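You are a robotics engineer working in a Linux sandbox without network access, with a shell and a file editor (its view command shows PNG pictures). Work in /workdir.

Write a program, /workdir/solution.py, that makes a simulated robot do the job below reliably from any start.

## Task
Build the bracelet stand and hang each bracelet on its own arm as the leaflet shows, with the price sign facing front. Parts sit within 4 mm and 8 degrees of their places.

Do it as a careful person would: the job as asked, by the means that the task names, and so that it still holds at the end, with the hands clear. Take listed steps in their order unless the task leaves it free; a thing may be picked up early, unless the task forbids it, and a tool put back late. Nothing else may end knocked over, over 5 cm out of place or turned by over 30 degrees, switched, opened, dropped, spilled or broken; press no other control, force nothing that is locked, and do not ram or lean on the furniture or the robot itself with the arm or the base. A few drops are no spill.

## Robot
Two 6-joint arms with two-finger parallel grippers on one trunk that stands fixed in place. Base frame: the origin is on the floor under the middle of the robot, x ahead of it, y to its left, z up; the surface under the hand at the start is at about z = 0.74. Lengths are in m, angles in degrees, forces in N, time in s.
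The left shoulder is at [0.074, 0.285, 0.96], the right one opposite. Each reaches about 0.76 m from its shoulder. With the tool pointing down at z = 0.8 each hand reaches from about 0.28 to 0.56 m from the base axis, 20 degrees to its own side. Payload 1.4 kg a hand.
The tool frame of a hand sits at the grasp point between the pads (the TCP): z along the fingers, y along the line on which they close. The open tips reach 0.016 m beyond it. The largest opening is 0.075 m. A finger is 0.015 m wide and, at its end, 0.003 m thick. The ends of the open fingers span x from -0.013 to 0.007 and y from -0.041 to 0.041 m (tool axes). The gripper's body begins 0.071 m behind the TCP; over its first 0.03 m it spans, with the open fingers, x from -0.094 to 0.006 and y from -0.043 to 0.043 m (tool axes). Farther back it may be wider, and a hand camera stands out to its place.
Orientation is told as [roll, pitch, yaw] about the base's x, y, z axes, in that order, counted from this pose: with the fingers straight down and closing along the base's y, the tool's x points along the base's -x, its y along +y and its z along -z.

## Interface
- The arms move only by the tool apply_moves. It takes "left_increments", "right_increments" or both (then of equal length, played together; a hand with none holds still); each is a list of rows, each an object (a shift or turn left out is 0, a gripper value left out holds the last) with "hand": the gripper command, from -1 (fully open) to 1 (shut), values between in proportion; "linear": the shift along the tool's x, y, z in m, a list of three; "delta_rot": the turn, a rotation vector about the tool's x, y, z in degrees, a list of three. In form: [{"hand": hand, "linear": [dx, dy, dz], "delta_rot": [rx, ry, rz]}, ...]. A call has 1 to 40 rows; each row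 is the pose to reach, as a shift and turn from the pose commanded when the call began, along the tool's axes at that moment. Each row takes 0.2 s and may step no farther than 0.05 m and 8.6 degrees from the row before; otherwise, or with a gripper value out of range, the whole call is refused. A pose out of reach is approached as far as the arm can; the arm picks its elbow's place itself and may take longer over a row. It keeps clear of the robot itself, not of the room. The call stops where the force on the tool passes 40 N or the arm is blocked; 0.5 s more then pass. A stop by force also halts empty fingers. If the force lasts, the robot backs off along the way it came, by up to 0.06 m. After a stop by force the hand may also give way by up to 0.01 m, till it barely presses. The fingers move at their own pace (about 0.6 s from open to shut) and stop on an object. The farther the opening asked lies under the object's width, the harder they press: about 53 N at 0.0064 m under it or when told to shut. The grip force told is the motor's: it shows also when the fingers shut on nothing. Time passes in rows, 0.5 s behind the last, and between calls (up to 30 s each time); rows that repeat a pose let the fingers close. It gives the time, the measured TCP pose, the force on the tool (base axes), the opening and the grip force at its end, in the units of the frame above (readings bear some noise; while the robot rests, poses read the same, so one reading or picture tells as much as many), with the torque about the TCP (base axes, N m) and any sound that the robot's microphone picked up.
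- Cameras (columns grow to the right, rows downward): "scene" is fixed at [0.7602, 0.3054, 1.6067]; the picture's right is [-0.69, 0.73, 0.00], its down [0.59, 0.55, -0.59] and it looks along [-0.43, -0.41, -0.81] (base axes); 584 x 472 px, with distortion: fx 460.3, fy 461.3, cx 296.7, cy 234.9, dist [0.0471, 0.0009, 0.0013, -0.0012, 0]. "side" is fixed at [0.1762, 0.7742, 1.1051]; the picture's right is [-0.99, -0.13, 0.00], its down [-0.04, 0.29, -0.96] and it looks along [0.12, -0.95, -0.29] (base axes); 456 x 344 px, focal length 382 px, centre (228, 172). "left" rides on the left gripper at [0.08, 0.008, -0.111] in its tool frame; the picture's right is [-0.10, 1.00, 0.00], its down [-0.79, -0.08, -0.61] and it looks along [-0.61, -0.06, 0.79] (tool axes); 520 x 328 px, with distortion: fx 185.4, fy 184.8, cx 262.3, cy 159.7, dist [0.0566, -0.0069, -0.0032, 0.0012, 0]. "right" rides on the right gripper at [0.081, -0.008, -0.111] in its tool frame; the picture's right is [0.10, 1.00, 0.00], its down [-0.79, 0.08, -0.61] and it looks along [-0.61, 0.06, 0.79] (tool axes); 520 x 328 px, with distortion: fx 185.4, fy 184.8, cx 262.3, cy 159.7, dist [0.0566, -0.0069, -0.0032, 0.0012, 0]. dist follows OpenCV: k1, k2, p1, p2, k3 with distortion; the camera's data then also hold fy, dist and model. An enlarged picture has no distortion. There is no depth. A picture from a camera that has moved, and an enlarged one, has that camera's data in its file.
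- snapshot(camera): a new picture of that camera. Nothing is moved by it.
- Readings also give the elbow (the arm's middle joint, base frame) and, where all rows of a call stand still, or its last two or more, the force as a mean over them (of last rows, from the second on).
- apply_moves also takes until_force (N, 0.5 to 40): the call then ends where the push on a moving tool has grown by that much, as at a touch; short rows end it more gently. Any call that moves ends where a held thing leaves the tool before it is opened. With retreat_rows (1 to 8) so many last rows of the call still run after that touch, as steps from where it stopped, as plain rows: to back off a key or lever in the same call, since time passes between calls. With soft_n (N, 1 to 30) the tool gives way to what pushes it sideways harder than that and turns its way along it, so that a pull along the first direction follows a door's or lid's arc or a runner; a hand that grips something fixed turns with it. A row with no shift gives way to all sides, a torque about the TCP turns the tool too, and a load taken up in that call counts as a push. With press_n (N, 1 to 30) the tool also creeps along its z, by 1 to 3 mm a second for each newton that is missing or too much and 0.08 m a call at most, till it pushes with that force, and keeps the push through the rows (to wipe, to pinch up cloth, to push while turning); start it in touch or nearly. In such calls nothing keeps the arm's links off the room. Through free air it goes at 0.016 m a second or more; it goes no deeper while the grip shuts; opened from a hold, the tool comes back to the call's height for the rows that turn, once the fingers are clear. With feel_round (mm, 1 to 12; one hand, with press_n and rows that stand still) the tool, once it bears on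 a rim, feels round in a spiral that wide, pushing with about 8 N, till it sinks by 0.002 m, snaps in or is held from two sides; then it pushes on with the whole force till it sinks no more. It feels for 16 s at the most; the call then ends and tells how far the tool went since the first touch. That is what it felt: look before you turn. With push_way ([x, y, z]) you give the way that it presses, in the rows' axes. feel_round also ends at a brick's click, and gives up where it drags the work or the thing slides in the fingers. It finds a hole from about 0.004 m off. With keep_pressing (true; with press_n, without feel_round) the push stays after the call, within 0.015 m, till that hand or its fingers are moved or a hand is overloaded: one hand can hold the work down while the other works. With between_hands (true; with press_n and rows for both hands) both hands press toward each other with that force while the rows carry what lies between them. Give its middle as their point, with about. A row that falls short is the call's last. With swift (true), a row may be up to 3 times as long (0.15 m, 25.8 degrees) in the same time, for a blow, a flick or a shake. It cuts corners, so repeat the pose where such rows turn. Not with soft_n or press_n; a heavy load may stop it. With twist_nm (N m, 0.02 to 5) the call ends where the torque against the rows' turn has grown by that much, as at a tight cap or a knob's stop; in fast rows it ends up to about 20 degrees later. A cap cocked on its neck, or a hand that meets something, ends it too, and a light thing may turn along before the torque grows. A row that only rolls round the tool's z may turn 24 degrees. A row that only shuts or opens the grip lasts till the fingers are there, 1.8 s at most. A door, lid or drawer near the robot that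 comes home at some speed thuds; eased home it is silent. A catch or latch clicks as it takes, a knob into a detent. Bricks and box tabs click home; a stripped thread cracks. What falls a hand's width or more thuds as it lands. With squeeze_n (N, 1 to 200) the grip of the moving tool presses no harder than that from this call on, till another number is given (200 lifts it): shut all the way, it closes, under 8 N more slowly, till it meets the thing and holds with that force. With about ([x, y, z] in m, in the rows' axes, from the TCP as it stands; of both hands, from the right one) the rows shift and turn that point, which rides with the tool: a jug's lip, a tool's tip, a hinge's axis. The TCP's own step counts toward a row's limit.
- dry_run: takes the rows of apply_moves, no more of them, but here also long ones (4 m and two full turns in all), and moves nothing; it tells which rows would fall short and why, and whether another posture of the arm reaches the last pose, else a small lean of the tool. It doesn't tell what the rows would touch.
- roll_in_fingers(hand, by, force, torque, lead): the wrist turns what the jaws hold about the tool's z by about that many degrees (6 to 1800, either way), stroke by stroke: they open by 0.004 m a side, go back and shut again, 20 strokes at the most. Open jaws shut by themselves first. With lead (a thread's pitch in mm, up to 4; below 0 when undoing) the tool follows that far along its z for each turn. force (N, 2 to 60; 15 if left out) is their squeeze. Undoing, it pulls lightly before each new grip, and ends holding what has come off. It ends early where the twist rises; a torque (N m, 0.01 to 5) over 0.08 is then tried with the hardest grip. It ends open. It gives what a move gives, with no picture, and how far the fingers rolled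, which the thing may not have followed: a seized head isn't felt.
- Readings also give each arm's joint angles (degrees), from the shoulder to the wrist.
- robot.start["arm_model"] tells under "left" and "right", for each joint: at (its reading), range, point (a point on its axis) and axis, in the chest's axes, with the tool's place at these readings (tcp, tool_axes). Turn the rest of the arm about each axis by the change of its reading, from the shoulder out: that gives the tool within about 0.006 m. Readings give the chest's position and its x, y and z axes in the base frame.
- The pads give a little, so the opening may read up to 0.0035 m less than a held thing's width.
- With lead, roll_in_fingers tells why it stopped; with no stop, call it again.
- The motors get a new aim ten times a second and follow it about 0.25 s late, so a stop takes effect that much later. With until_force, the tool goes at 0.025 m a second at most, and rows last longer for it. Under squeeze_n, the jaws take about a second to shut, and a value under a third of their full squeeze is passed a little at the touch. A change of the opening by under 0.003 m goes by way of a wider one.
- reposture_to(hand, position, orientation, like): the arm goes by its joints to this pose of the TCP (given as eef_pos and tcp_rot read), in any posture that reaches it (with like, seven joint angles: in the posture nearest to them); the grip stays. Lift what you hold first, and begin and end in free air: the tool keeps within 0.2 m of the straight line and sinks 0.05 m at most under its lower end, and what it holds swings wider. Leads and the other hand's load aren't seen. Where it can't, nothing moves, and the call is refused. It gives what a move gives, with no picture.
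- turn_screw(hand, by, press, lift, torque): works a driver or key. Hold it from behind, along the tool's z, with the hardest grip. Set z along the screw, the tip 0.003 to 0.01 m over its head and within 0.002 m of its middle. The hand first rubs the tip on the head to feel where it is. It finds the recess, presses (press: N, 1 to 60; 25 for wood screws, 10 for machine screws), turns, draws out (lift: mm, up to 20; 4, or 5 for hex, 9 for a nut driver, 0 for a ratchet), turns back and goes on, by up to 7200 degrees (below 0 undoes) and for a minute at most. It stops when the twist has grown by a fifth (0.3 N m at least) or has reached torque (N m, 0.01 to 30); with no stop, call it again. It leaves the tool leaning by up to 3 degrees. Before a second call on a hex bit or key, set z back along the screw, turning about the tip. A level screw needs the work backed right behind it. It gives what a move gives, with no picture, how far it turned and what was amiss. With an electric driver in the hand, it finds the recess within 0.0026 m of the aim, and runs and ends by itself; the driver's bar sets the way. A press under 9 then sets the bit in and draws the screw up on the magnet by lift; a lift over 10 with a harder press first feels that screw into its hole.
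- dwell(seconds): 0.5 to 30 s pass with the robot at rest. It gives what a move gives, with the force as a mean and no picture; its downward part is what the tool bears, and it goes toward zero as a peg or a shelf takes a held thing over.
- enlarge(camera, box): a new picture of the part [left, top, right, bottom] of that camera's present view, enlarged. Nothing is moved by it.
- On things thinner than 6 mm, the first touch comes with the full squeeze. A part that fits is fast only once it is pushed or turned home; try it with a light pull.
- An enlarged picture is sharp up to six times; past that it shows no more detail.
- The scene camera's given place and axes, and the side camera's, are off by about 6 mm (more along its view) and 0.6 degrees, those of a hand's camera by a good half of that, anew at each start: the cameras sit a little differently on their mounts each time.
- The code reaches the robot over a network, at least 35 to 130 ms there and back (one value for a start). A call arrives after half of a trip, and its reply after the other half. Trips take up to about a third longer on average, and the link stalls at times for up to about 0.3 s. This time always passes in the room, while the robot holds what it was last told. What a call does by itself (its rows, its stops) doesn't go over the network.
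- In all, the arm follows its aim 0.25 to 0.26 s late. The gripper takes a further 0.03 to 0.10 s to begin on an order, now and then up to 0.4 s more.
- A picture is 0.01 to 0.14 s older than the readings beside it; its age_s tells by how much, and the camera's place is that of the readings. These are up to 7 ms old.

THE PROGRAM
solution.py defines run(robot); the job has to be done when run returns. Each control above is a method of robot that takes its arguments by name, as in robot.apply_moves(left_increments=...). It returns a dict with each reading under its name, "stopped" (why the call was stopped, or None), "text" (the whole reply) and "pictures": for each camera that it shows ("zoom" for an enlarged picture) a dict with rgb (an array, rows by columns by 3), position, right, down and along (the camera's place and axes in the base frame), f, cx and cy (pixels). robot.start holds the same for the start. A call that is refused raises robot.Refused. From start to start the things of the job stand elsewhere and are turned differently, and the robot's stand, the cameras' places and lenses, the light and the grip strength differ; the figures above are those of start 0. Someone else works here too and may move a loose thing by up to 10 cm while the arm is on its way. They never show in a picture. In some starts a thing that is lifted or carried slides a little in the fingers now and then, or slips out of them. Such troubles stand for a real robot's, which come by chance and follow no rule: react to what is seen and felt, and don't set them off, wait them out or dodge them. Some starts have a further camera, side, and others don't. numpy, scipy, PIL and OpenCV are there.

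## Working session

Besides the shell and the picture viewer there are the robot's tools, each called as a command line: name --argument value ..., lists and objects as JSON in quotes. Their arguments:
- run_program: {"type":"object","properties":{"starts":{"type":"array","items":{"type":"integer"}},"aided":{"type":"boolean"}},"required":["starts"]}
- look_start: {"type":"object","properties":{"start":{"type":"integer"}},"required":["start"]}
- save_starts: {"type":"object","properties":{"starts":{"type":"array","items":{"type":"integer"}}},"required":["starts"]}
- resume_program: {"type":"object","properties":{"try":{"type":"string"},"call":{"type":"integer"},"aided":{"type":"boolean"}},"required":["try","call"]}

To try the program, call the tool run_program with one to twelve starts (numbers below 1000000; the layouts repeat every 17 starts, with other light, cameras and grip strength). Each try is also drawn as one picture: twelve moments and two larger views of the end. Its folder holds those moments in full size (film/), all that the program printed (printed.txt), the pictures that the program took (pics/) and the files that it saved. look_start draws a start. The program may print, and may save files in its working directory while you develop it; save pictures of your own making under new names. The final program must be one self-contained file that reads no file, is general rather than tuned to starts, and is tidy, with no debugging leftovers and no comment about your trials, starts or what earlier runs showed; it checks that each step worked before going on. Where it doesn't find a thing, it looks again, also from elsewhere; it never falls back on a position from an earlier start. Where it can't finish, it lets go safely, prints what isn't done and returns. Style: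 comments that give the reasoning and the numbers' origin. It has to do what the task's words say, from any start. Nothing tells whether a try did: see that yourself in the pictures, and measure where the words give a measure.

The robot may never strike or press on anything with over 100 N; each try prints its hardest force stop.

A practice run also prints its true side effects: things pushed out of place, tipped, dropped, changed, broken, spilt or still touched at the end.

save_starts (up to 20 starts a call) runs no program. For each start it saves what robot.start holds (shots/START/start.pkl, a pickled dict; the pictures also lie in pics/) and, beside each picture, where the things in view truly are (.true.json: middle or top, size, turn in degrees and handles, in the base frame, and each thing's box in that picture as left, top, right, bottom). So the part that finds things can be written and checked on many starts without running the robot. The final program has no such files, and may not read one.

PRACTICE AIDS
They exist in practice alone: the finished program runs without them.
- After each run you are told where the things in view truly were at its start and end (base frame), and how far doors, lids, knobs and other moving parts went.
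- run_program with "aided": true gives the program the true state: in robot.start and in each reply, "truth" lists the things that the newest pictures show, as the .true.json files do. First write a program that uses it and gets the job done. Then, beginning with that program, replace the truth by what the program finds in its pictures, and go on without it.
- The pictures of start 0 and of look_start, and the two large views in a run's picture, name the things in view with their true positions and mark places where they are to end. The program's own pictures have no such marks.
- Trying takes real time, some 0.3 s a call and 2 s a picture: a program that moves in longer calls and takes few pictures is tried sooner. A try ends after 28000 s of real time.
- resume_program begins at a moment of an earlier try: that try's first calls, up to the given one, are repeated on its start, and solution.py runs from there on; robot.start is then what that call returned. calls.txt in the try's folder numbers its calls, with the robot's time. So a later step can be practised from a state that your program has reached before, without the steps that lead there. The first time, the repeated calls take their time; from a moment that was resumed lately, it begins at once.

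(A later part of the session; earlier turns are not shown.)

```bash
cd /workdir; cat src/g_planning.py src/h_skills.py src/i_job.py
```

```text
# ------------------------------------------------------------------------------------ choosing grasps

# The open fingers keep this far from a part, and come and go along this much of the tool's axis.
PLAY, BACK = 0.007, 0.036
# A part waits this far over its joint; a shorter move would be spoilt by the joints' sticking.
HOVER = 0.012
# The costs below are rough risks on one scale, on which passing a part to the other hand counts this much.
PASSING = 2.5

Hold = namedtuple("Hold", "cost hand grasp width poses")


class Site:
    """Where a part is taken or left: the poses that it may have, and the shifts that lead it away."""

    def __init__(self, poses, way, costs=0.0):
        self.poses, self.way = np.reshape(poses, (-1, 4, 4)), np.array(way, float)
        self.costs = costs * np.ones(len(self.poses))

    def stops(self, H):
        """Hand poses that the site calls for, each with the gap between the pads and the part."""
        return ([(H @ at(z=-back), PLAY) for back in (0, BACK / 2, BACK)]
                + [(at(*shift) @ H, 0) for shift in self.way])

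    def postures(self, hand, grasps, slack):
        """Cost for each grasp and each of the poses, from the nearness of the joints' ends."""
        H = (self.poses[None] @ grasps[:, None]).reshape(-1, 4, 4)
        index = np.flatnonzero(headroom(inverse(hand.side, H)) > -slack)
        least = np.min([headroom(inverse(hand.side, T)) for T, _ in self.stops(H[index])], 0)
        costs = np.full(len(H), np.inf)
        costs[index] = np.where(least > -slack, 2.5 * np.exp(-least / 7), np.inf)
        return costs.reshape(len(grasps), -1) + self.costs

    def crowding(self, hand, grasps, widths, costs, obstacles, slack):
        """Adds to such costs, for each grasp's best poses, what the nearness of obstacles is worth."""
        most = min(max(12, 1500 // len(costs)), costs.shape[1])
        costs = np.where(costs <= np.sort(costs, 1)[:, most - 1:most], costs, np.inf)
        g, p = np.nonzero(np.isfinite(costs))
        room = np.full(len(g), 0.03)
        for T, play in self.stops(self.poses[p] @ grasps[g]):
            i = np.flatnonzero(room > -0.001 * slack)
            if len(i):
                points = arm_balls(hand.side, inverse(hand.side, T[i]), widths[g[i]] + 2 * play)
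                room[i] = np.minimum(room[i], clearance(points, RADII, obstacles))
        costs[g, p] += np.where(room > -0.001 * slack, 5 * np.exp(-np.maximum(room, -0.004) / 0.004), np.inf)
        return costs


class Joint:
    """A plug-in joint. The part sinks by depth to its seat on the parent; tip is its spot that enters first."""

    def __init__(self, parent, seat, depth, lead_in, tip=EYE):
        self.parent, self.seat, self.depth, self.lead_in, self.tip = parent, seat, depth, lead_in, tip

    def pose(self, height=0.0):
        return self.parent.pose @ at(z=height) @ self.seat

    @property
    def mouth(self):
        return self.pose(self.depth) @ self.tip

    def site(self, part):
        return Site(self.pose() @ part.shape.turns, [(0, 0, self.depth / 2), (0, 0, self.depth + HOVER)])


class Peg:
    """A bracelet's place on an arm of a bar."""
    # The ring's inside, and how far its middle hangs under the bar's axis.
    INSIDE = Beads.CIRCLE - Beads.BEAD
    DROOP = INSIDE - 0.0155

    def __init__(self, parent, x):
        self.parent, self.seat = parent, at(x, 0, -self.DROOP) @ rz(90)

    def site(self, part):
        """The ring is let go just over the bar and may lean for the hand's sake, as it swings straight by itself."""
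        bar = self.parent.pose
        yaw, lean = (a.ravel() for a in np.meshgrid([-20, -10, 0, 10, 20], [-24, -12, 0, 12, 24]))
        poses = at(z=0.003) @ bar @ self.seat @ at(z=self.INSIDE) @ rz(yaw) @ rx(lean) @ at(z=-self.INSIDE)
        way = [np.sign(self.seat[0, 3]) * out * bar[:3, 0] + [0, 0, 0.005] for out in (0, 0.028, 0.056)]
        others = [(b.shape, b.pose) for b in part.world.bodies if b not in (part, self.parent)]
        balls = part.shape.balls
        room = np.min([clearance(apply(at(*s) @ poses, balls[:, :3]), balls[:, 3], others) for s in way], 0)
        costs = (yaw / 16) ** 2 + (lean / 20) ** 2 + 3 * np.exp(-room / 0.003)
        keep = np.argsort(costs)[:13]
        return Site(chain(poses[keep], part.shape.turns), way, np.repeat(costs[keep], len(part.shape.turns)))


def best_holds(hand, sites, grasps, widths, costs, obstacles, slack=0.0):
    """Grasps that serve at all the sites, best first. slack (degrees and mm) is for a grasp already made."""
    tables = []
    for site in sites:
        tables.append(np.vstack([site.postures(hand, grasps[i:i + 100], slack) for i in range(0, len(grasps), 100)]))
        keep = np.isfinite(tables[-1]).any(1)
        grasps, widths, costs, tables = grasps[keep], widths[keep], costs[keep], [t[keep] for t in tables]
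        if not keep.any():
            return []
    least = costs + sum(t.min(1) for t in tables)
    order, found = np.argsort(least), []
    for first in range(0, min(len(order), 1200), 100):
        i, rated = order[first:first + 100], []
        if len(found) > 30 and min(f.cost for f in found) < least[i[0]] + 0.3:
            break
        for site, table in zip(sites, tables):
            if len(i):
                rated.append(site.crowding(hand, grasps[i], widths[i], table[i], obstacles, slack))
                keep = np.isfinite(rated[-1]).any(1)
                i, rated = i[keep], [r[keep] for r in rated]
        found += [Hold(costs[k] + sum(r[n].min() for r in rated), hand, grasps[k], widths[k],
                       [site.poses[r[n].argmin()] for site, r in zip(sites, rated)]) for n, k in enumerate(i)]
    return sorted(found, key=lambda f: f.cost)


def hand_balls(hold):
    """The balls of a hand that holds a part or backs away from it, in the part's frame."""
    fingers = [apply(at(y=s * (hold.width / 2 + play)), FINGER_BALLS[:, :3] * [1, s, 1])
               for play in (0, PLAY) for s in (1, -1)]
    return apply(hold.grasp, np.vstack([np.array(ARM_BALLS[6])[:, :3]] + fingers))


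def sharing(first, second):
    """For each pair from two lists of holds, the cost of having both hands on the part."""
    radii = np.r_[RADII[HAND], RADII[FINGERS]]
    theirs = np.vstack([hand_balls(hold) for hold in second])
    gaps = np.array([((cdist(theirs, hand_balls(hold)) - radii).min(1).reshape(len(second), -1) - radii).min(1)
                     for hold in first])
    return np.where(gaps > 0.004, PASSING + 5 * np.exp(-abs(gaps) / 0.005), np.inf)


def meeting(giver, taker, part, obstacles):
    """A pose of the part in free air at which one hold can follow the other; None if there is none."""
    one, two = giver.hand.side, taker.hand.side
    poses = forward(one, uniform(LOW + 8, HIGH - 8, (20000, 6))) @ inv(giver.grasp)
    poses = poses[(abs(poses[:, :3, 3] - [0.4, 0, 1.02]) < [0.2, 0.25, 0.16]).all(1)]
    poses = (at(*RANDOM.normal(0, 0.04, (3, 12, 1))) @ poses).reshape(-1, 4, 4)
    q = np.array([inverse(side, poses @ hold.grasp @ at(z=-back))
                  for back in (0, BACK + 0.02) for side, hold in ((one, giver), (two, taker))])
    spare = headroom(q).min(0)
    for i in np.argsort(-spare)[:40]:
        a, b = arm_balls(one, q[0, i], giver.width), arm_balls(two, q[1, i], taker.width)
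        apart = cdist(a, b) - RADII - RADII[:, None]
        apart[HAND, HAND] = 1
        load = apply(poses[i], part.shape.balls[:, :3])
        if (spare[i] > 4 and apart.min() > 0.025 and clearance(np.array([a, b]), RADII, obstacles).min() > 0.028
                and clearance(load[None], part.shape.balls[:, 3], obstacles)[0] > 0.028):
            return poses[i]
    return None


def plan(part, goal):
    """The holds that bring a part to its goal, from the first (or present) one on.

    The last has the part's final pose; one that takes the part from the other hand has their meeting pose first.
    """
    hands = part.world.arms
    obstacles = [(SHAPES["trunk"], EYE)] + [(b.shape, b.pose) for b in part.world.bodies if b is not part]
    there, (grasps, widths, costs) = goal.site(part), part.shape.grasps(4000)
    if part.kind in POSTS or part.kind in ("cone", "sign"):
        # The hand's own camera sees the joint only in this band before the fingers.
        costs = costs + 0.8 * (abs(inv(grasps)[:, 0, 3] - 0.042) > 0.033)

    def some(hand, site):
        """Holds of all sorts that serve at one site."""
        found = best_holds(hand, [site], grasps[::3], widths[::3], 0 * costs[::3], obstacles)[:60]
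        own = {g.tobytes(): c for g, c in zip(grasps, costs)}
        found = [hold._replace(cost=hold.cost + own[hold.grasp.tobytes()]) for hold in found]
        return found + best_holds(hand, [site], grasps[1::3], widths[1::3], costs[1::3], obstacles)[:40]

    if part.parent in hands:
        here, now = None, Hold(0, part.parent, inv(part.local), part.parent.opening, [])
        direct = best_holds(now.hand, [there], now.grasp[None], np.array([now.width]), np.zeros(1), obstacles, 1.5)
    else:
        here = Site(part.pose, [(0, 0, 0.015), (0, 0, 0.032)])
        direct = sum((best_holds(hand, [here, there], grasps, widths, costs, obstacles)[:1] for hand in hands), [])
    best = min(direct, key=lambda hold: hold.cost, default=None)
    bound = np.inf if best is None else best.cost - (0 if here else 3)
    if bound < PASSING + 1:
        return [best]
    firsts = {hand: some(hand, here) if here else [now] * (hand is now.hand) for hand in hands}
    lasts = {hand: some(hand, there) for hand in hands}
    chains = []
    for hand in (hand for hand in hands if firsts[hand]):
        start, direct_ends, own_ends = firsts[hand], lasts[hand.other], lasts[hand]
        before = np.array([hold.cost for hold in start])[:, None]
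        if direct_ends:
            total = before + sharing(start, direct_ends) + [hold.cost for hold in direct_ends]
            chains += [(total[i, j], [start[i], direct_ends[j]]) for j, i in enumerate(total.argmin(0))]
        if own_ends:
            # The other hand holds the part for a moment, so that this one can take it anew.
            middles = [Hold(costs[k], hand.other, grasps[k], widths[k], []) for k in choice(len(grasps), 80)]
            into, onward = before + sharing(start, middles), sharing(middles, own_ends) + [h.cost for h in own_ends]
            chains += [(into[:, m].min() + hold.cost + onward[m].min(),
                        [start[into[:, m].argmin()], hold, own_ends[onward[m].argmin()]]) for m, hold in enumerate(middles)]
    for cost, holds in sorted(chains, key=lambda c: c[0])[:25]:
        if cost < bound:
            poses = [meeting(a, b, part, obstacles) for a, b in zip(holds, holds[1:])]
            if all(pose is not None for pose in poses):
                return holds[:1] + [hold._replace(poses=[pose] + hold.poses) for hold, pose in zip(holds[1:], poses)]
    if best is None:
        raise Trouble(f"no grasp brings the {part.kind} to its place")
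    return [best]


# ------------------------------------------------------------------------------------- handling a part

class Missing(Trouble):
    """A thing is not where it was thought to be."""

    def __init__(self, body, why="is not in its place"):
        super().__init__(f"the {body.kind} {why}")
        self.body = body


def look_round(hand, centre, *bodies):
    """Ties the hand to all that stands about a place, and makes sure of the bodies named."""
    world = hand.world
    near = [b for b in world.bodies if b.kind not in FIXTURES + ("slot",) and b not in bodies
            and b.shape.distance(apply(inv(b.pose), [centre]))[0] < 0.1]
    for body, seen in look(world, hand.name, bodies, extras=near[:6]).items():
        if seen is False and look(world, hand.name, [body], hull_of(body, 0.03))[body] is False:
            raise Missing(body)


def check_hold(hand):
    """Finds out how the part sits in the fingers, where it may have slid or turned."""
    part = hand.held
    part.loosen(in_hand(part.local, [0.001, 0.0001, 0.001], [0.2, 1, 0.2]))
    if hand.opening < 0.0007 or look(hand.world, hand.name, [part], hull_of(part, 0.02))[part] is False:
        raise Missing(part, "has left the fingers")


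def grasp(hold, part):
    """Closes a hand on a part that stands somewhere or is held by the other hand."""
    hand, world = hold.hand, part.world

    def aim(back):
        return part.pose @ hold.grasp @ at(z=-back)

    hand.travel(aim(BACK), hold.width + 2 * PLAY, short=0.06)
    look_round(hand, part.pose[:3, 3], part)
    hand.travel(aim(BACK))
    for back in (BACK / 2, 0):
        if look(world, hand.name, [part], hull_of(part))[part] is False:
            raise Missing(part)
        hand.slide(aim(back))
    # The pads set three of the six freedoms right as they shut.
    local = inv(hold.grasp @ from_twist(to_twist(inv(aim(0)) @ hand.pose) * [1, 0, 1, 0, 1, 0]))
    hand.grip(0)
    if not max(hold.width - 0.005, 0.0007) < hand.opening < hold.width + 0.004:
        hand.grip(hold.width + 2 * PLAY)
        hand.slide(hand.pose @ at(z=-BACK))
        raise Missing(part, "is not between the fingers")
    part.put(local, in_hand(local, [0.001, 0.0004, 0.001], [1, 2, 1]), hand)
    part.give, hand.held = in_hand(local, [0.012, 0.001, 0.012], [1.5, 10, 1.5]), part
    hand.friction.load(part.shape.weight)


def let_go(hand):
    hand.grip(hand.opening + 2 * PLAY)
    hand.held = None
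    hand.slide(hand.pose @ at(z=-BACK))


def pick(hold, part):
    hand = hold.hand
    hand.other.park()
    grasp(hold, part)
    hand.slide(at(z=0.032) @ hand.pose, step=0.003)
    check_hold(hand)


def take_over(hold, part):
    giver = hold.hand.other
    hold.hand.park()
    giver.travel(hold.poses[0] @ inv(part.local))
    check_hold(giver)
    grasp(hold, part)
    let_go(giver)
    check_hold(hold.hand)


def watch(hand, parent, spot, half, within):
    """Looks at the held part and its parent about a spot, till their gap there is known within so much."""
    world, part, stand = hand.world, hand.held, parent.root
    # Any touch may have nudged the stand, bent the arm or turned the part between the pads.
    part.loosen(in_hand(part.local, [0.0007, 0.0001, 0.0007], [0.1, 0.5, 0.1]))
    stand.loosen(resting(stand.pose, 0.001, 0.3, 0.01))
    hand.loosen(0.3)

    def look_with(name):
        if share_seen(world, name, cube(spot, half / 2), part, parent) > 0.3:
            look(world, name, [part, parent], cube(spot, half), shifted=False)

    def doubt():
        A = adjoint(inv(at(*spot[:3, 3])) @ part.pose)[:3]
        values, vectors = np.linalg.eigh(A @ world.doubt(part, parent) @ A.T * np.outer([1, 1, 0.5], [1, 1, 0.5]))
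        return np.sqrt(values[-1]), vectors[:, -1]

    if False in look(world, hand.name, [part, parent], cube(spot, half), shifted=False).values():
        check_hold(hand)
        look_round(hand, spot[:3, 3], parent)
        look_with(hand.name)
    for name in (hand.other.name, "scene"):
        if doubt()[0] > within * 0.7:
            look_with(name)
    for _ in range(2):
        if doubt()[0] > within and go_and_see(hand.other, cube(spot, half / 2), part, parent, across=doubt()[1]):
            look_round(hand.other, spot[:3, 3])
            look_with(hand.other.name)
    print("   doubt %.2f" % (doubt()[0] * 1e3))


def plug(hold, part, joint):
    """Sets the held part into its joint, pushes it home and lets go."""
    hand, world, parent, depth = hold.hand, part.world, joint.parent, joint.depth
    part.reframe(inv(hold.poses[-1]) @ joint.pose())

    def aim(height, shift=(0, 0)):
        return joint.pose(height) @ at(*shift) @ inv(part.local)

    def offset():
        return (inv(joint.pose() @ joint.tip) @ part.pose @ joint.tip)[:3, 3]

    def measure(height):
        watch(hand, parent, joint.mouth @ at(z=height), 0.04 if part.kind == "sign" else 0.02, 0.0005)
        print("   offset", offset() * 1e3)

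    def push(height, newtons):
        hand.slide(aim(height, offset()[:2]), step=0.002, force=-newtons * UP, point=joint.mouth[:3, 3])
        print("   pushed", newtons, offset() * 1e3)

    hand.other.park()
    hand.travel(aim(depth + HOVER), short=0.05)
    check_hold(hand)
    look_round(hand, joint.mouth[:3, 3], parent, part)
    # The soft wrist lets a blocked part skid away from it but not toward it, so the aim is a little short.
    strut = apply(inv(joint.mouth), [links(hand.side, hand.reach(aim(depth)))[4][:3, 3]])[0]
    short = joint.lead_in / 2 * np.clip(5 * strut[:2] / max(strut[2], 0.01), -1, 1)
    print("   strut", strut * 1e3, short * 1e3)
    shift = short
    hand.travel(aim(depth + HOVER, shift))
    for attempt in range(12):
        measure(HOVER / 2)
        hand.slide(aim(depth + 0.005, shift), aim(depth - 0.005, shift), step=0.002, force=0 * UP, point=UP)
        if offset()[2] > depth - 0.003:
            push(offset()[2], 4)
        if offset()[2] < depth - 0.003:
            push(-0.001, 0)
            for newtons in (4, 8):
                if offset()[2] > 0.001:
                    push(-0.001, newtons)
        measure(0)
        if offset()[2] < 0.003:
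            break
        if offset()[2] > depth - 0.003:
            shift = shift - 0.6 * np.clip(offset()[:2] - short, -0.002, 0.002)
        hand.slide(aim(depth + 0.003, offset()[:2]), aim(depth + HOVER, shift))
    else:
        raise Trouble(f"the {part.kind} does not enter its joint")
    part.put(joint.seat, spread([0.0003, 0.0003, 0.001], 0.7), parent)
    let_go(hand)
    look_round(hand, joint.mouth[:3, 3], part, parent)


def hang(hold, part, peg):
    """Threads the held bracelet onto its bar and lets go."""
    hand, world, bar = hold.hand, part.world, peg.parent
    local, way = inv(bar.pose) @ hold.poses[-1], peg.site(part).way

    def aim(shift):
        return at(*shift) @ bar.pose @ local @ inv(part.local)

    hand.other.park()
    hand.travel(aim(way[-1]), short=0.05)
    check_hold(hand)
    look_round(hand, peg.parent.pose[:3, 3], bar, part)
    hand.travel(aim(way[-1]))
    look_round(hand, peg.parent.pose[:3, 3], bar, part)
    watch(hand, bar, bar.pose @ at(np.sign(local[0, 3]) * 0.09), 0.05, 0.0012)
    hand.slide(*[aim(shift) for shift in way[::-1]], aim([0, 0, 0]))
    turn = min(part.shape.turns, key=lambda T: gap(peg.seat @ T, local)[1])
    part.put(peg.seat, spread([0.002, 0.003, 0.001], [4, 0.1, 8]), bar)
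    part.reframe(turn)
    part.loosen(spread(0, [0, 5, 0]))
    let_go(hand)
    look(world, hand.name, [part, bar], hull_of(part, 0.02))


# -------------------------------------------------------------------------------------------- the job

# Views that between them cover the table, for the left hand: x, y, z, yaw, tilt. They differ widely in
# posture, which lets the filter tell the joints' errors from the things' places.
SURVEY = [(0.30, 0.40, 1.02, 10, 8), (0.40, 0.30, 1.03, 0, 20), (0.30, 0.30, 1.01, -90, 0),
          (0.30, 0.08, 1.0, -90, 0), (0.30, 0.12, 1.02, -25, 8), (0.27, 0.25, 1.01, -40, -3)]


class Job:
    def __init__(self, robot):
        self.world = World(robot)
        self.hands = self.world.arms
        self.things = {}

    def prepare(self):
        """Ties each hand's camera to its fingers and clears the view."""
        world = self.world
        for hand in self.hands:
            x, y, _ = hand.pose[:3, 3]
            hand.drive(hand.between(hand.angles, hand.reach(tool(x - 0.02, y, 1.02, 0, 6)), 0.02)[1:], grip=FULL_OPEN)
            view = picture(world, hand.name, cube(hand.pose, (0.01, 0.05, 0.018)))
            match = Match(view, [Fingertip(hand, 1), Fingertip(hand, -1)], 6, 0.8)
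            if match.score > 0.55:
                match.commit()
            world.remove(view)
            hand.park()

    def survey(self):
        views = []
        for hand in self.hands:
            hand.grip(0.004)
            for x, y, z, yaw, tilt in SURVEY:
                hand.travel(tool(x, y * hand.side, z, yaw * hand.side, tilt))
                views.append(picture(self.world, hand.name))
                views[-1].attach(None)
            hand.park()
        return views

    def take_stock(self):
        world, views = self.world, self.survey()
        for name in ["base", "rack", "tall post", "medium post", *FIXTURES, "bar 1", "bar 2", "bar 3", *BRACELETS,
                     "sign", "short post", "cone"]:
            kind = name.rstrip(" 123")
            body = self.things[name] = Body(world, kind)
            guesses = guesses_for(body, Evidence(views, WORK_AREA, body), [at(z=TABLE) @ body.shape.rests[0]],
                                  1 if kind == "base" else 3)
            body.support = best_guess(body, views, guesses, *((12, 10) if kind == "base" else (4, 3)))
            if kind in BRACELETS:
                T = body.pose
                Body(world, "slot", at(T[0, 3], T[1, 3], TABLE) @ rz(np.degrees(np.arctan2(-T[0, 1], T[1, 1]))))
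            if kind == "medium post":
                for name in world.cameras:
                    if name not in SIDES:
                        views.append(picture(world, name))
                        match = Match(views[-1], list(world.bodies), 8)
                        if match.score > 0.6:
                            match.commit()
        for view in views:
            world.remove(view)

    def steps(self):
        """The leaflet's steps as (part, goal); within a step the place farthest from the robot comes first."""
        things, base = self.things, self.things["base"]
        posts = sorted(POSTS, key=lambda name: -(base.pose @ at(y=POSTS[name][1]))[0, 3])
        bars = dict(zip(posts, sorted((things[f"bar {k}"] for k in "123"), key=lambda bar: -bar.pose[0, 3])))
        rings = sorted(BRACELETS, key=lambda c: (BRACELETS[c][0] != "tall post", posts.index(BRACELETS[c][0])))
        return ([(things[name], Joint(base, at(0, POSTS[name][1], BASE_TOP - TENON), TENON, 0.0015)) for name in posts]
                + [(bars[name], Joint(things[name], at(z=POSTS[name][0] - TENON + BAR_HALF), TENON, 0.0015, at(z=-BAR_HALF)))
                   for name in posts]
                + [(things["cone"], Joint(base, at(*CONE_HOLE, BASE_TOP - 0.012), 0.012, 0.001)),
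                   (things["sign"], Joint(base, at(*SIGN_SLOT, BASE_TOP - SIGN_DEPTH), SIGN_DEPTH, 0.0005))]
                + [(things[c], Peg(bars[BRACELETS[c][0]], BRACELETS[c][1])) for c in rings])

    def deliver(self, part, goal):
        for _ in range(6):
            holds = plan(part, goal)
            if part.parent not in self.hands:
                pick(holds[0], part)
            elif len(holds) > 1:
                take_over(holds[1], part)
            else:
                return (plug if isinstance(goal, Joint) else hang)(holds[0], part, goal)
```

```bash
cd /workdir; cat dev/harness.py dev/exp3.py dev/mk.sh dev/pk.py dev/t23.py dev/t35.py dev/dm.py; ls dev runs data; df -h /workdir | tail -1
```

```text
# ======================================================================= development only
import os, pickle, time, json, io, zlib
np.set_printoptions(precision=1, suppress=True, linewidth=200)
DEV = dict(calls=0, pics=0, log=[], t=0, draw=True)
MM = np.array([1e3] * 3 + [57.3] * 3)
def sig(world, a, b): return np.sqrt(abs(np.diag(world.doubt(a, b)))) * MM
def overlay(view, bodies, z=1):
    W = view.world; im = cv2.resize(view.rgb, None, fx=z, fy=z, interpolation=cv2.INTER_CUBIC); C = inv(view.pose)
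    for b, col in zip(bodies, [(0, 255, 255), (255, 255, 0)] * 20):
        P, u, n = view.trace(b.shape, C @ b.pose, [(o.shape, C @ o.pose, -2e-4) for o in W.bodies if o is not b], b.kind != 'fingertip')
        for x, y in (u + .5) * z - .5: cv2.circle(im, (int(round(x * 16)), int(round(y * 16))), 10, col, -1, cv2.LINE_AA, 4)
    return im
_fit = fit
def fit(view, bodies, extras=(), shifted=True):
    before = [inv(view.pose) @ b.pose for b in bodies]
    state = io.BytesIO(); Saver(state).dump((view, bodies, extras, shifted))
    v = _fit(view, bodies, extras, shifted); DEV['pics'] += 1
    os.makedirs('dbg', exist_ok=True)
    if False in v.values(): open(f"dbg/{DEV['pics']:03d}.pk", 'wb').write(zlib.compress(state.getvalue(), 1))
    print(f"  p{DEV['pics']} c{DEV['calls']} {view.name} f{view.f:.0f}", '; '.join(f"{b.kind} {v[b]} %.2f/%.2f/%d" % view.matched.get(b, (0, 0, 0)) + " moved %.1f/%.1f" % tuple(np.array(gap(T, inv(view.pose) @ b.pose)) * [1e3, 1]) for b, T in zip(bodies, before)), '+%d/%d' % (sum(b in view.matched for b in extras), len(extras)) if extras else '')
    os.makedirs('dbg', exist_ok=True); im = overlay(view, [*bodies, *extras]); cv2.putText(im, f"p{DEV['pics']} {view.name}", (4, 14), 0, .5, (255, 255, 255), 1)
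    cv2.imwrite(f"dbg/{DEV['pics']:03d}.jpg", im[..., ::-1], [1, 90])
    return v
_call = World.call
def call(self, control, **a):
    r = _call(self, control, **a); DEV['calls'] += 1; DEV['reply'] = r; DEV['t'] = r.get('t', DEV['t'])
    extra = [l for l in r['text'].split('\n') if not l.startswith(('t:', 'left_', 'right_', 'chest', 'left joints', 'right joints'))]
    if extra and control != 'enlarge': print('  >>', DEV['calls'], control, extra)
    return r
World.call = call
_play = Hand.play
def play(self, poses, grip=None, **o):
    q0 = self.q; _play(self, poses, grip, **o)
    if len(poses) > 4:
        Q = inverse(self.side, np.array(poses))
        DEV['log'].append(dict(side=self.side, aims=Q, q0=q0, q=self.q, wrench=self.wrench, call=DEV['calls'], held=self.held and (self.held.kind, self.held.local), raw={k[len(self.name)+1:]: v for k, v in DEV['reply'].items() if k.startswith(self.name)}))
        pickle.dump(DEV['log'], open('log.pkl', 'wb'))
Hand.play = play
def traced(name):
    f = globals()[name]
    def g(*a, **k):
        print(f"{name} c{DEV['calls']} t{DEV['t']:.0f} cpu{time.process_time():.0f}", *[x.kind if isinstance(x, Body) else x.name if isinstance(x, Hand) else '%s cost %.1f at %s' % (x.hand.name, x.cost, inv(x.grasp)[:3, 3] * 1e3) for x in a if isinstance(x, (Body, Hand, Hold))])
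        return f(*a, **k)
    globals()[name] = g
for n in 'pick take_over plug hang go_and_see'.split(): traced(n)
_slide = Hand.slide
def slide(self, *poses, **k):
    _slide(self, *poses, **k)
    P = self.held.local if self.held else EYE
    print(f"  slide c{DEV['calls']} miss", ((self.pose @ P)[:3, 3] - (poses[-1] @ P)[:3, 3]) * 1e3, '%.1f deg' % gap(self.pose, poses[-1])[1], 'Fz %.0f' % self.wrench[2], 'w %.1f' % (self.opening * 1e3), 'kg %.2f' % self.friction.trim[12] if self.held else '')
Hand.slide = slide
class Saver(pickle.Pickler):
    def persistent_id(self, o):
        if isinstance(o, Shape): return next(k for k, s in SHAPES.items() if s is o)
        if o is DEV.get('robot') and o is not None: return 'ROBOT'
        if isinstance(o, type) and o.__module__ == Hand.__module__: return 'class:' + o.__name__
class Loader(pickle.Unpickler):
    def persistent_load(self, k): return DEV['robot'] if k == 'ROBOT' else globals()[k[6:]] if k.startswith('class:') else SHAPES[k]
def checkpoint(job, *more):
    with open(f"ck{DEV['calls']}.pkl", 'wb') as f: Saver(f).dump((job, more, DEV['calls'], DEV['pics']))
    print('checkpoint', DEV['calls'], 't', DEV['t'])
def restore(path):
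    job, more, DEV['calls'], DEV['pics'] = Loader(open(path, 'rb')).load()
    return (job, *more)
import sys
class Tee:
    """keeps the long log in a file, so that the tool's reply stays short"""
    def __init__(self): self.f = open('log.txt', 'w', buffering=1)
    def write(self, s): self.f.write(s)
    def flush(self): pass
def say(*a): print(*a); print(*a, file=sys.__stdout__)
def run(robot):
    DEV['robot']=robot; sys.stdout=Tee()
    job=Job(robot); job.prepare(); job.take_stock(); steps=job.steps()
    say({n:round(float(b.support),2) for n,b in job.things.items() if b.support<.8})
    for k,(part,goal) in enumerate(steps):
        checkpoint(job,steps,k); c=DEV['calls']
        try: job.deliver(part,goal)
        except Trouble as e:
            say('TROUBLE',e); break
        say('DONE',part.kind,DEV['calls']-c,to_twist(inv(goal.seat)@part.local)*MM)
    for h in job.hands:
        if not h.held: h.park()
#!/bin/bash
# usage: mk.sh exp   -> solution.py = src + harness + exp
cd /workdir; python dev/build.py; cat dev/sol.py dev/harness.py dev/$1.py > solution.py; python -m py_compile solution.py
import sys,io,zlib,pickle,glob,types
src=open('/workdir/dev/sol.py').read()+open('/workdir/dev/harness.py').read()
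exec(compile(src,'sol','exec'),globals())
DEV['robot']=None
def load(run,n): return Loader(io.BytesIO(zlib.decompress(open(glob.glob(f'/workdir/runs/{run}*/dbg/{n:03d}.pk')[0],'rb').read()))).load()
def ck(run,n): return restore(glob.glob(f'/workdir/runs/{run}*/ck{n}.pkl')[0])
from t20 import *
def study(s,shift=0):
    W,B=world(s); base=B['base']; base.local=base.local@at(y=shift); out=[]; t0=time.time()
    def do(n,goal):
        b=B[n]; t=time.time()
        try:
            H=plan(b,goal); d=time.time()-t
            if len(H)>1 or H[0].cost>2 or d>6: out.append(f"{n}:{'>'.join(h.hand.name[0]+'%.1f'%h.cost for h in H)}"+(' %.0fs'%d)*(d>6))
        except Trouble as e: out.append(n+':NONE')
        b.local=goal.parent.pose@goal.seat
    posts=sorted(POSTS,key=lambda n:-(base.pose@at(y=POSTS[n][1]))[0,3])
    for n in posts: do(n,Joint(base,at(0,POSTS[n][1],BASE_TOP-TENON),TENON,0))
    bars=dict(zip(posts,sorted([n for n in B if n.startswith('bar')],key=lambda n:-B[n].pose[0,3])))
    for n in posts: do(bars[n],Joint(B[n],at(z=POSTS[n][0]-TENON+BAR_HALF),TENON,0,at(z=-BAR_HALF)))
    do('cone',Joint(base,at(*CONE_HOLE,BASE_TOP-.012),.012,0)); do('sign',Joint(base,at(*SIGN_SLOT,BASE_TOP-.01),.01,0))
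    R=list(BRACELETS); R=R[:2]+sorted(R[2:],key=lambda c:posts.index(BRACELETS[c][0]))
    for c in R: do(c,Peg(B[bars[BRACELETS[c][0]]],BRACELETS[c][1]))
    print(s,shift,' '.join(out),'| %.0fs'%(time.time()-t0),flush=True)
if __name__=='__main__':
    for a in sys.argv[1:]:
        s,_,sh=a.partition(':'); study(int(s),float(sh or 0))
from pk import *
import re
from scipy.optimize import minimize
R=pickle.load(open('../runs/024_start4/rec.pkl','rb'))
Q=[];lab=[];S=[]
for s,P,t in R:
    m=re.search(r'\(row (\d+): ([^;]*); short by ([\d.]+) m and ([\d.]+)',t)
    if m and 'body' in m[2]:
        k=int(m[1])-1
        if k>13: Q+=[inverse(s,P[k]),inverse(s,P[k-2])]; lab+=[-1,1]; S+=[s,s]
    elif not m: Q+=[inverse(s,P[-1])]; lab+=[1]; S+=[s]
Q=np.array(Q);lab=np.array(lab);S=np.array(S)
B=np.array([arm_balls(s,q,.03) for s,q in zip(S,Q)]); F=[links(s,q) for s,q in zip(S,Q)]
U=np.array([apply(inv(f[1]),b) for f,b in zip(F,B)])  # in upper arm frame
def parts(p):
    xf,zt,zb,rc,ru,rs,rcol=p; r=RADII.copy(); r[17]=rc
    d=np.stack([abs(B[...,0]-(xf-.12))-.12,abs(B[...,1])-.45,abs(B[...,2]-(zt+zb)/2)-(zt-zb)/2],-1)
    slab=(norm(np.maximum(d,0),axis=-1)+np.minimum(d.max(-1),0)-r)[:,4:]
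    up=(np.sqrt(U[...,0]**2+U[...,1]**2+(U[...,2]-np.clip(U[...,2],.05,.25))**2)-r-ru)[:,10:]
    sh=(norm(U,axis=-1)-r-rs)[:,10:]
    col=(np.sqrt((B[...,0]-.06)**2+(B[...,1]-.3*S[:,None])**2+(B[...,2]-np.clip(B[...,2],.8,.93))**2)-r-rcol)[:,10:]
    return slab,up,sh,col
def cl(p): return np.min([x.min(1) for x in parts(p)],0)
def loss(p): return np.log1p(np.exp(-lab*cl(p)/.002)).sum()
best=min((minimize(loss,np.array([.16,.878,.805,.02,.04,.05,.04])+np.random.normal(0,.008,7),method='Nelder-Mead',options=dict(maxfev=1500)) for _ in range(5)),key=lambda r:r.fun)
p=best.x; np.set_printoptions(precision=3); print(p,best.fun)
c=cl(p); print('fail clear',np.percentile(c[lab<0],[0,10,50,90,95,100])*1e3,'ok',np.percentile(c[lab>0],[0,2,5,10,50])*1e3)
A=parts(p); w=np.argmin([x.min(1) for x in A],0)
for k in range(4): print(k,[(int(A[k][i].argmin()+(4 if k==0 else 10)),round(c[i]*1e3)) for i in np.flatnonzero((w==k)&(lab<0))])
import sys,cv2,glob
from mont import mont,save
d=glob.glob(f'/workdir/runs/{sys.argv[1]}*')[0]; cols=int(sys.argv[2]); ims=[]
for a in sys.argv[3:]:
    r=list(map(int,a.split('-')))
    for i in range(r[0],r[-1]+1):
        im=cv2.imread(f'{d}/dbg/{i:03d}.jpg')
        if im is not None:
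            k=min(1560/cols/im.shape[1],1560/cols*.63/im.shape[0]); ims.append(cv2.resize(im[...,::-1],None,fx=k,fy=k,interpolation=cv2.INTER_AREA))
save('/workdir/v/a.png',mont(ims,cols))
data:
survey0.pkl
survey1.pkl
survey10.pkl
survey11.pkl
survey12.pkl
survey13.pkl
survey14.pkl
survey15.pkl
survey16.pkl
survey2.pkl
survey3.pkl
survey4.pkl
survey5.pkl
survey6.pkl
survey7.pkl
survey8.pkl
survey9.pkl

dev:
__pycache__
build.py
col.pkl
dbg.py
dims.py
dm.py
err14.pkl
exp1.py
exp2.py
exp3.py
exp4.py
exp5.py
exp6.py
exp7.py
feas.py
harness.py
kin.py
mk.sh
mont.py
old_h_job.txt
pk.py
sol.py
t1.py
t10.py
t11.py
t12.py
t13.py
t14.py
t15.py
t16.py
t17.py
t18.py
t19.py
t2.py
t20.py
t21.py
t22.py
t23.py
t24.py
t25.py
t26.py
t27.py
t28.py
t29.py
t3.py
t30.py
t31.py
t32.py
t33.py
t34.py
t35.py
t4.py
t5.py
t6.py
t7.py
t8.py
t9.py
truths.py
vis.py

runs:
002_start1
003_start2
004_start9
005_start14
006_start0
007_start0
008_start0
008_start1
008_start10
008_start11
008_start2
008_start3
008_start4
008_start5
008_start6
008_start7
008_start8
008_start9
009_start12
009_start13
009_start14
009_start15
009_start16
011_start34
012_start3
013_start3
014_start3
015_start3
016_start4
017_start4
018_start3
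018_start4
019_start10
019_start3
019_start4
019_start9
020_start3
020_start9
021_start3
021_start4
021_start9
022_start2
022_start4
022_start9
023_start2
023_start9
024_start4
/dev/vda        252G  2.8G   79G   4% /
```

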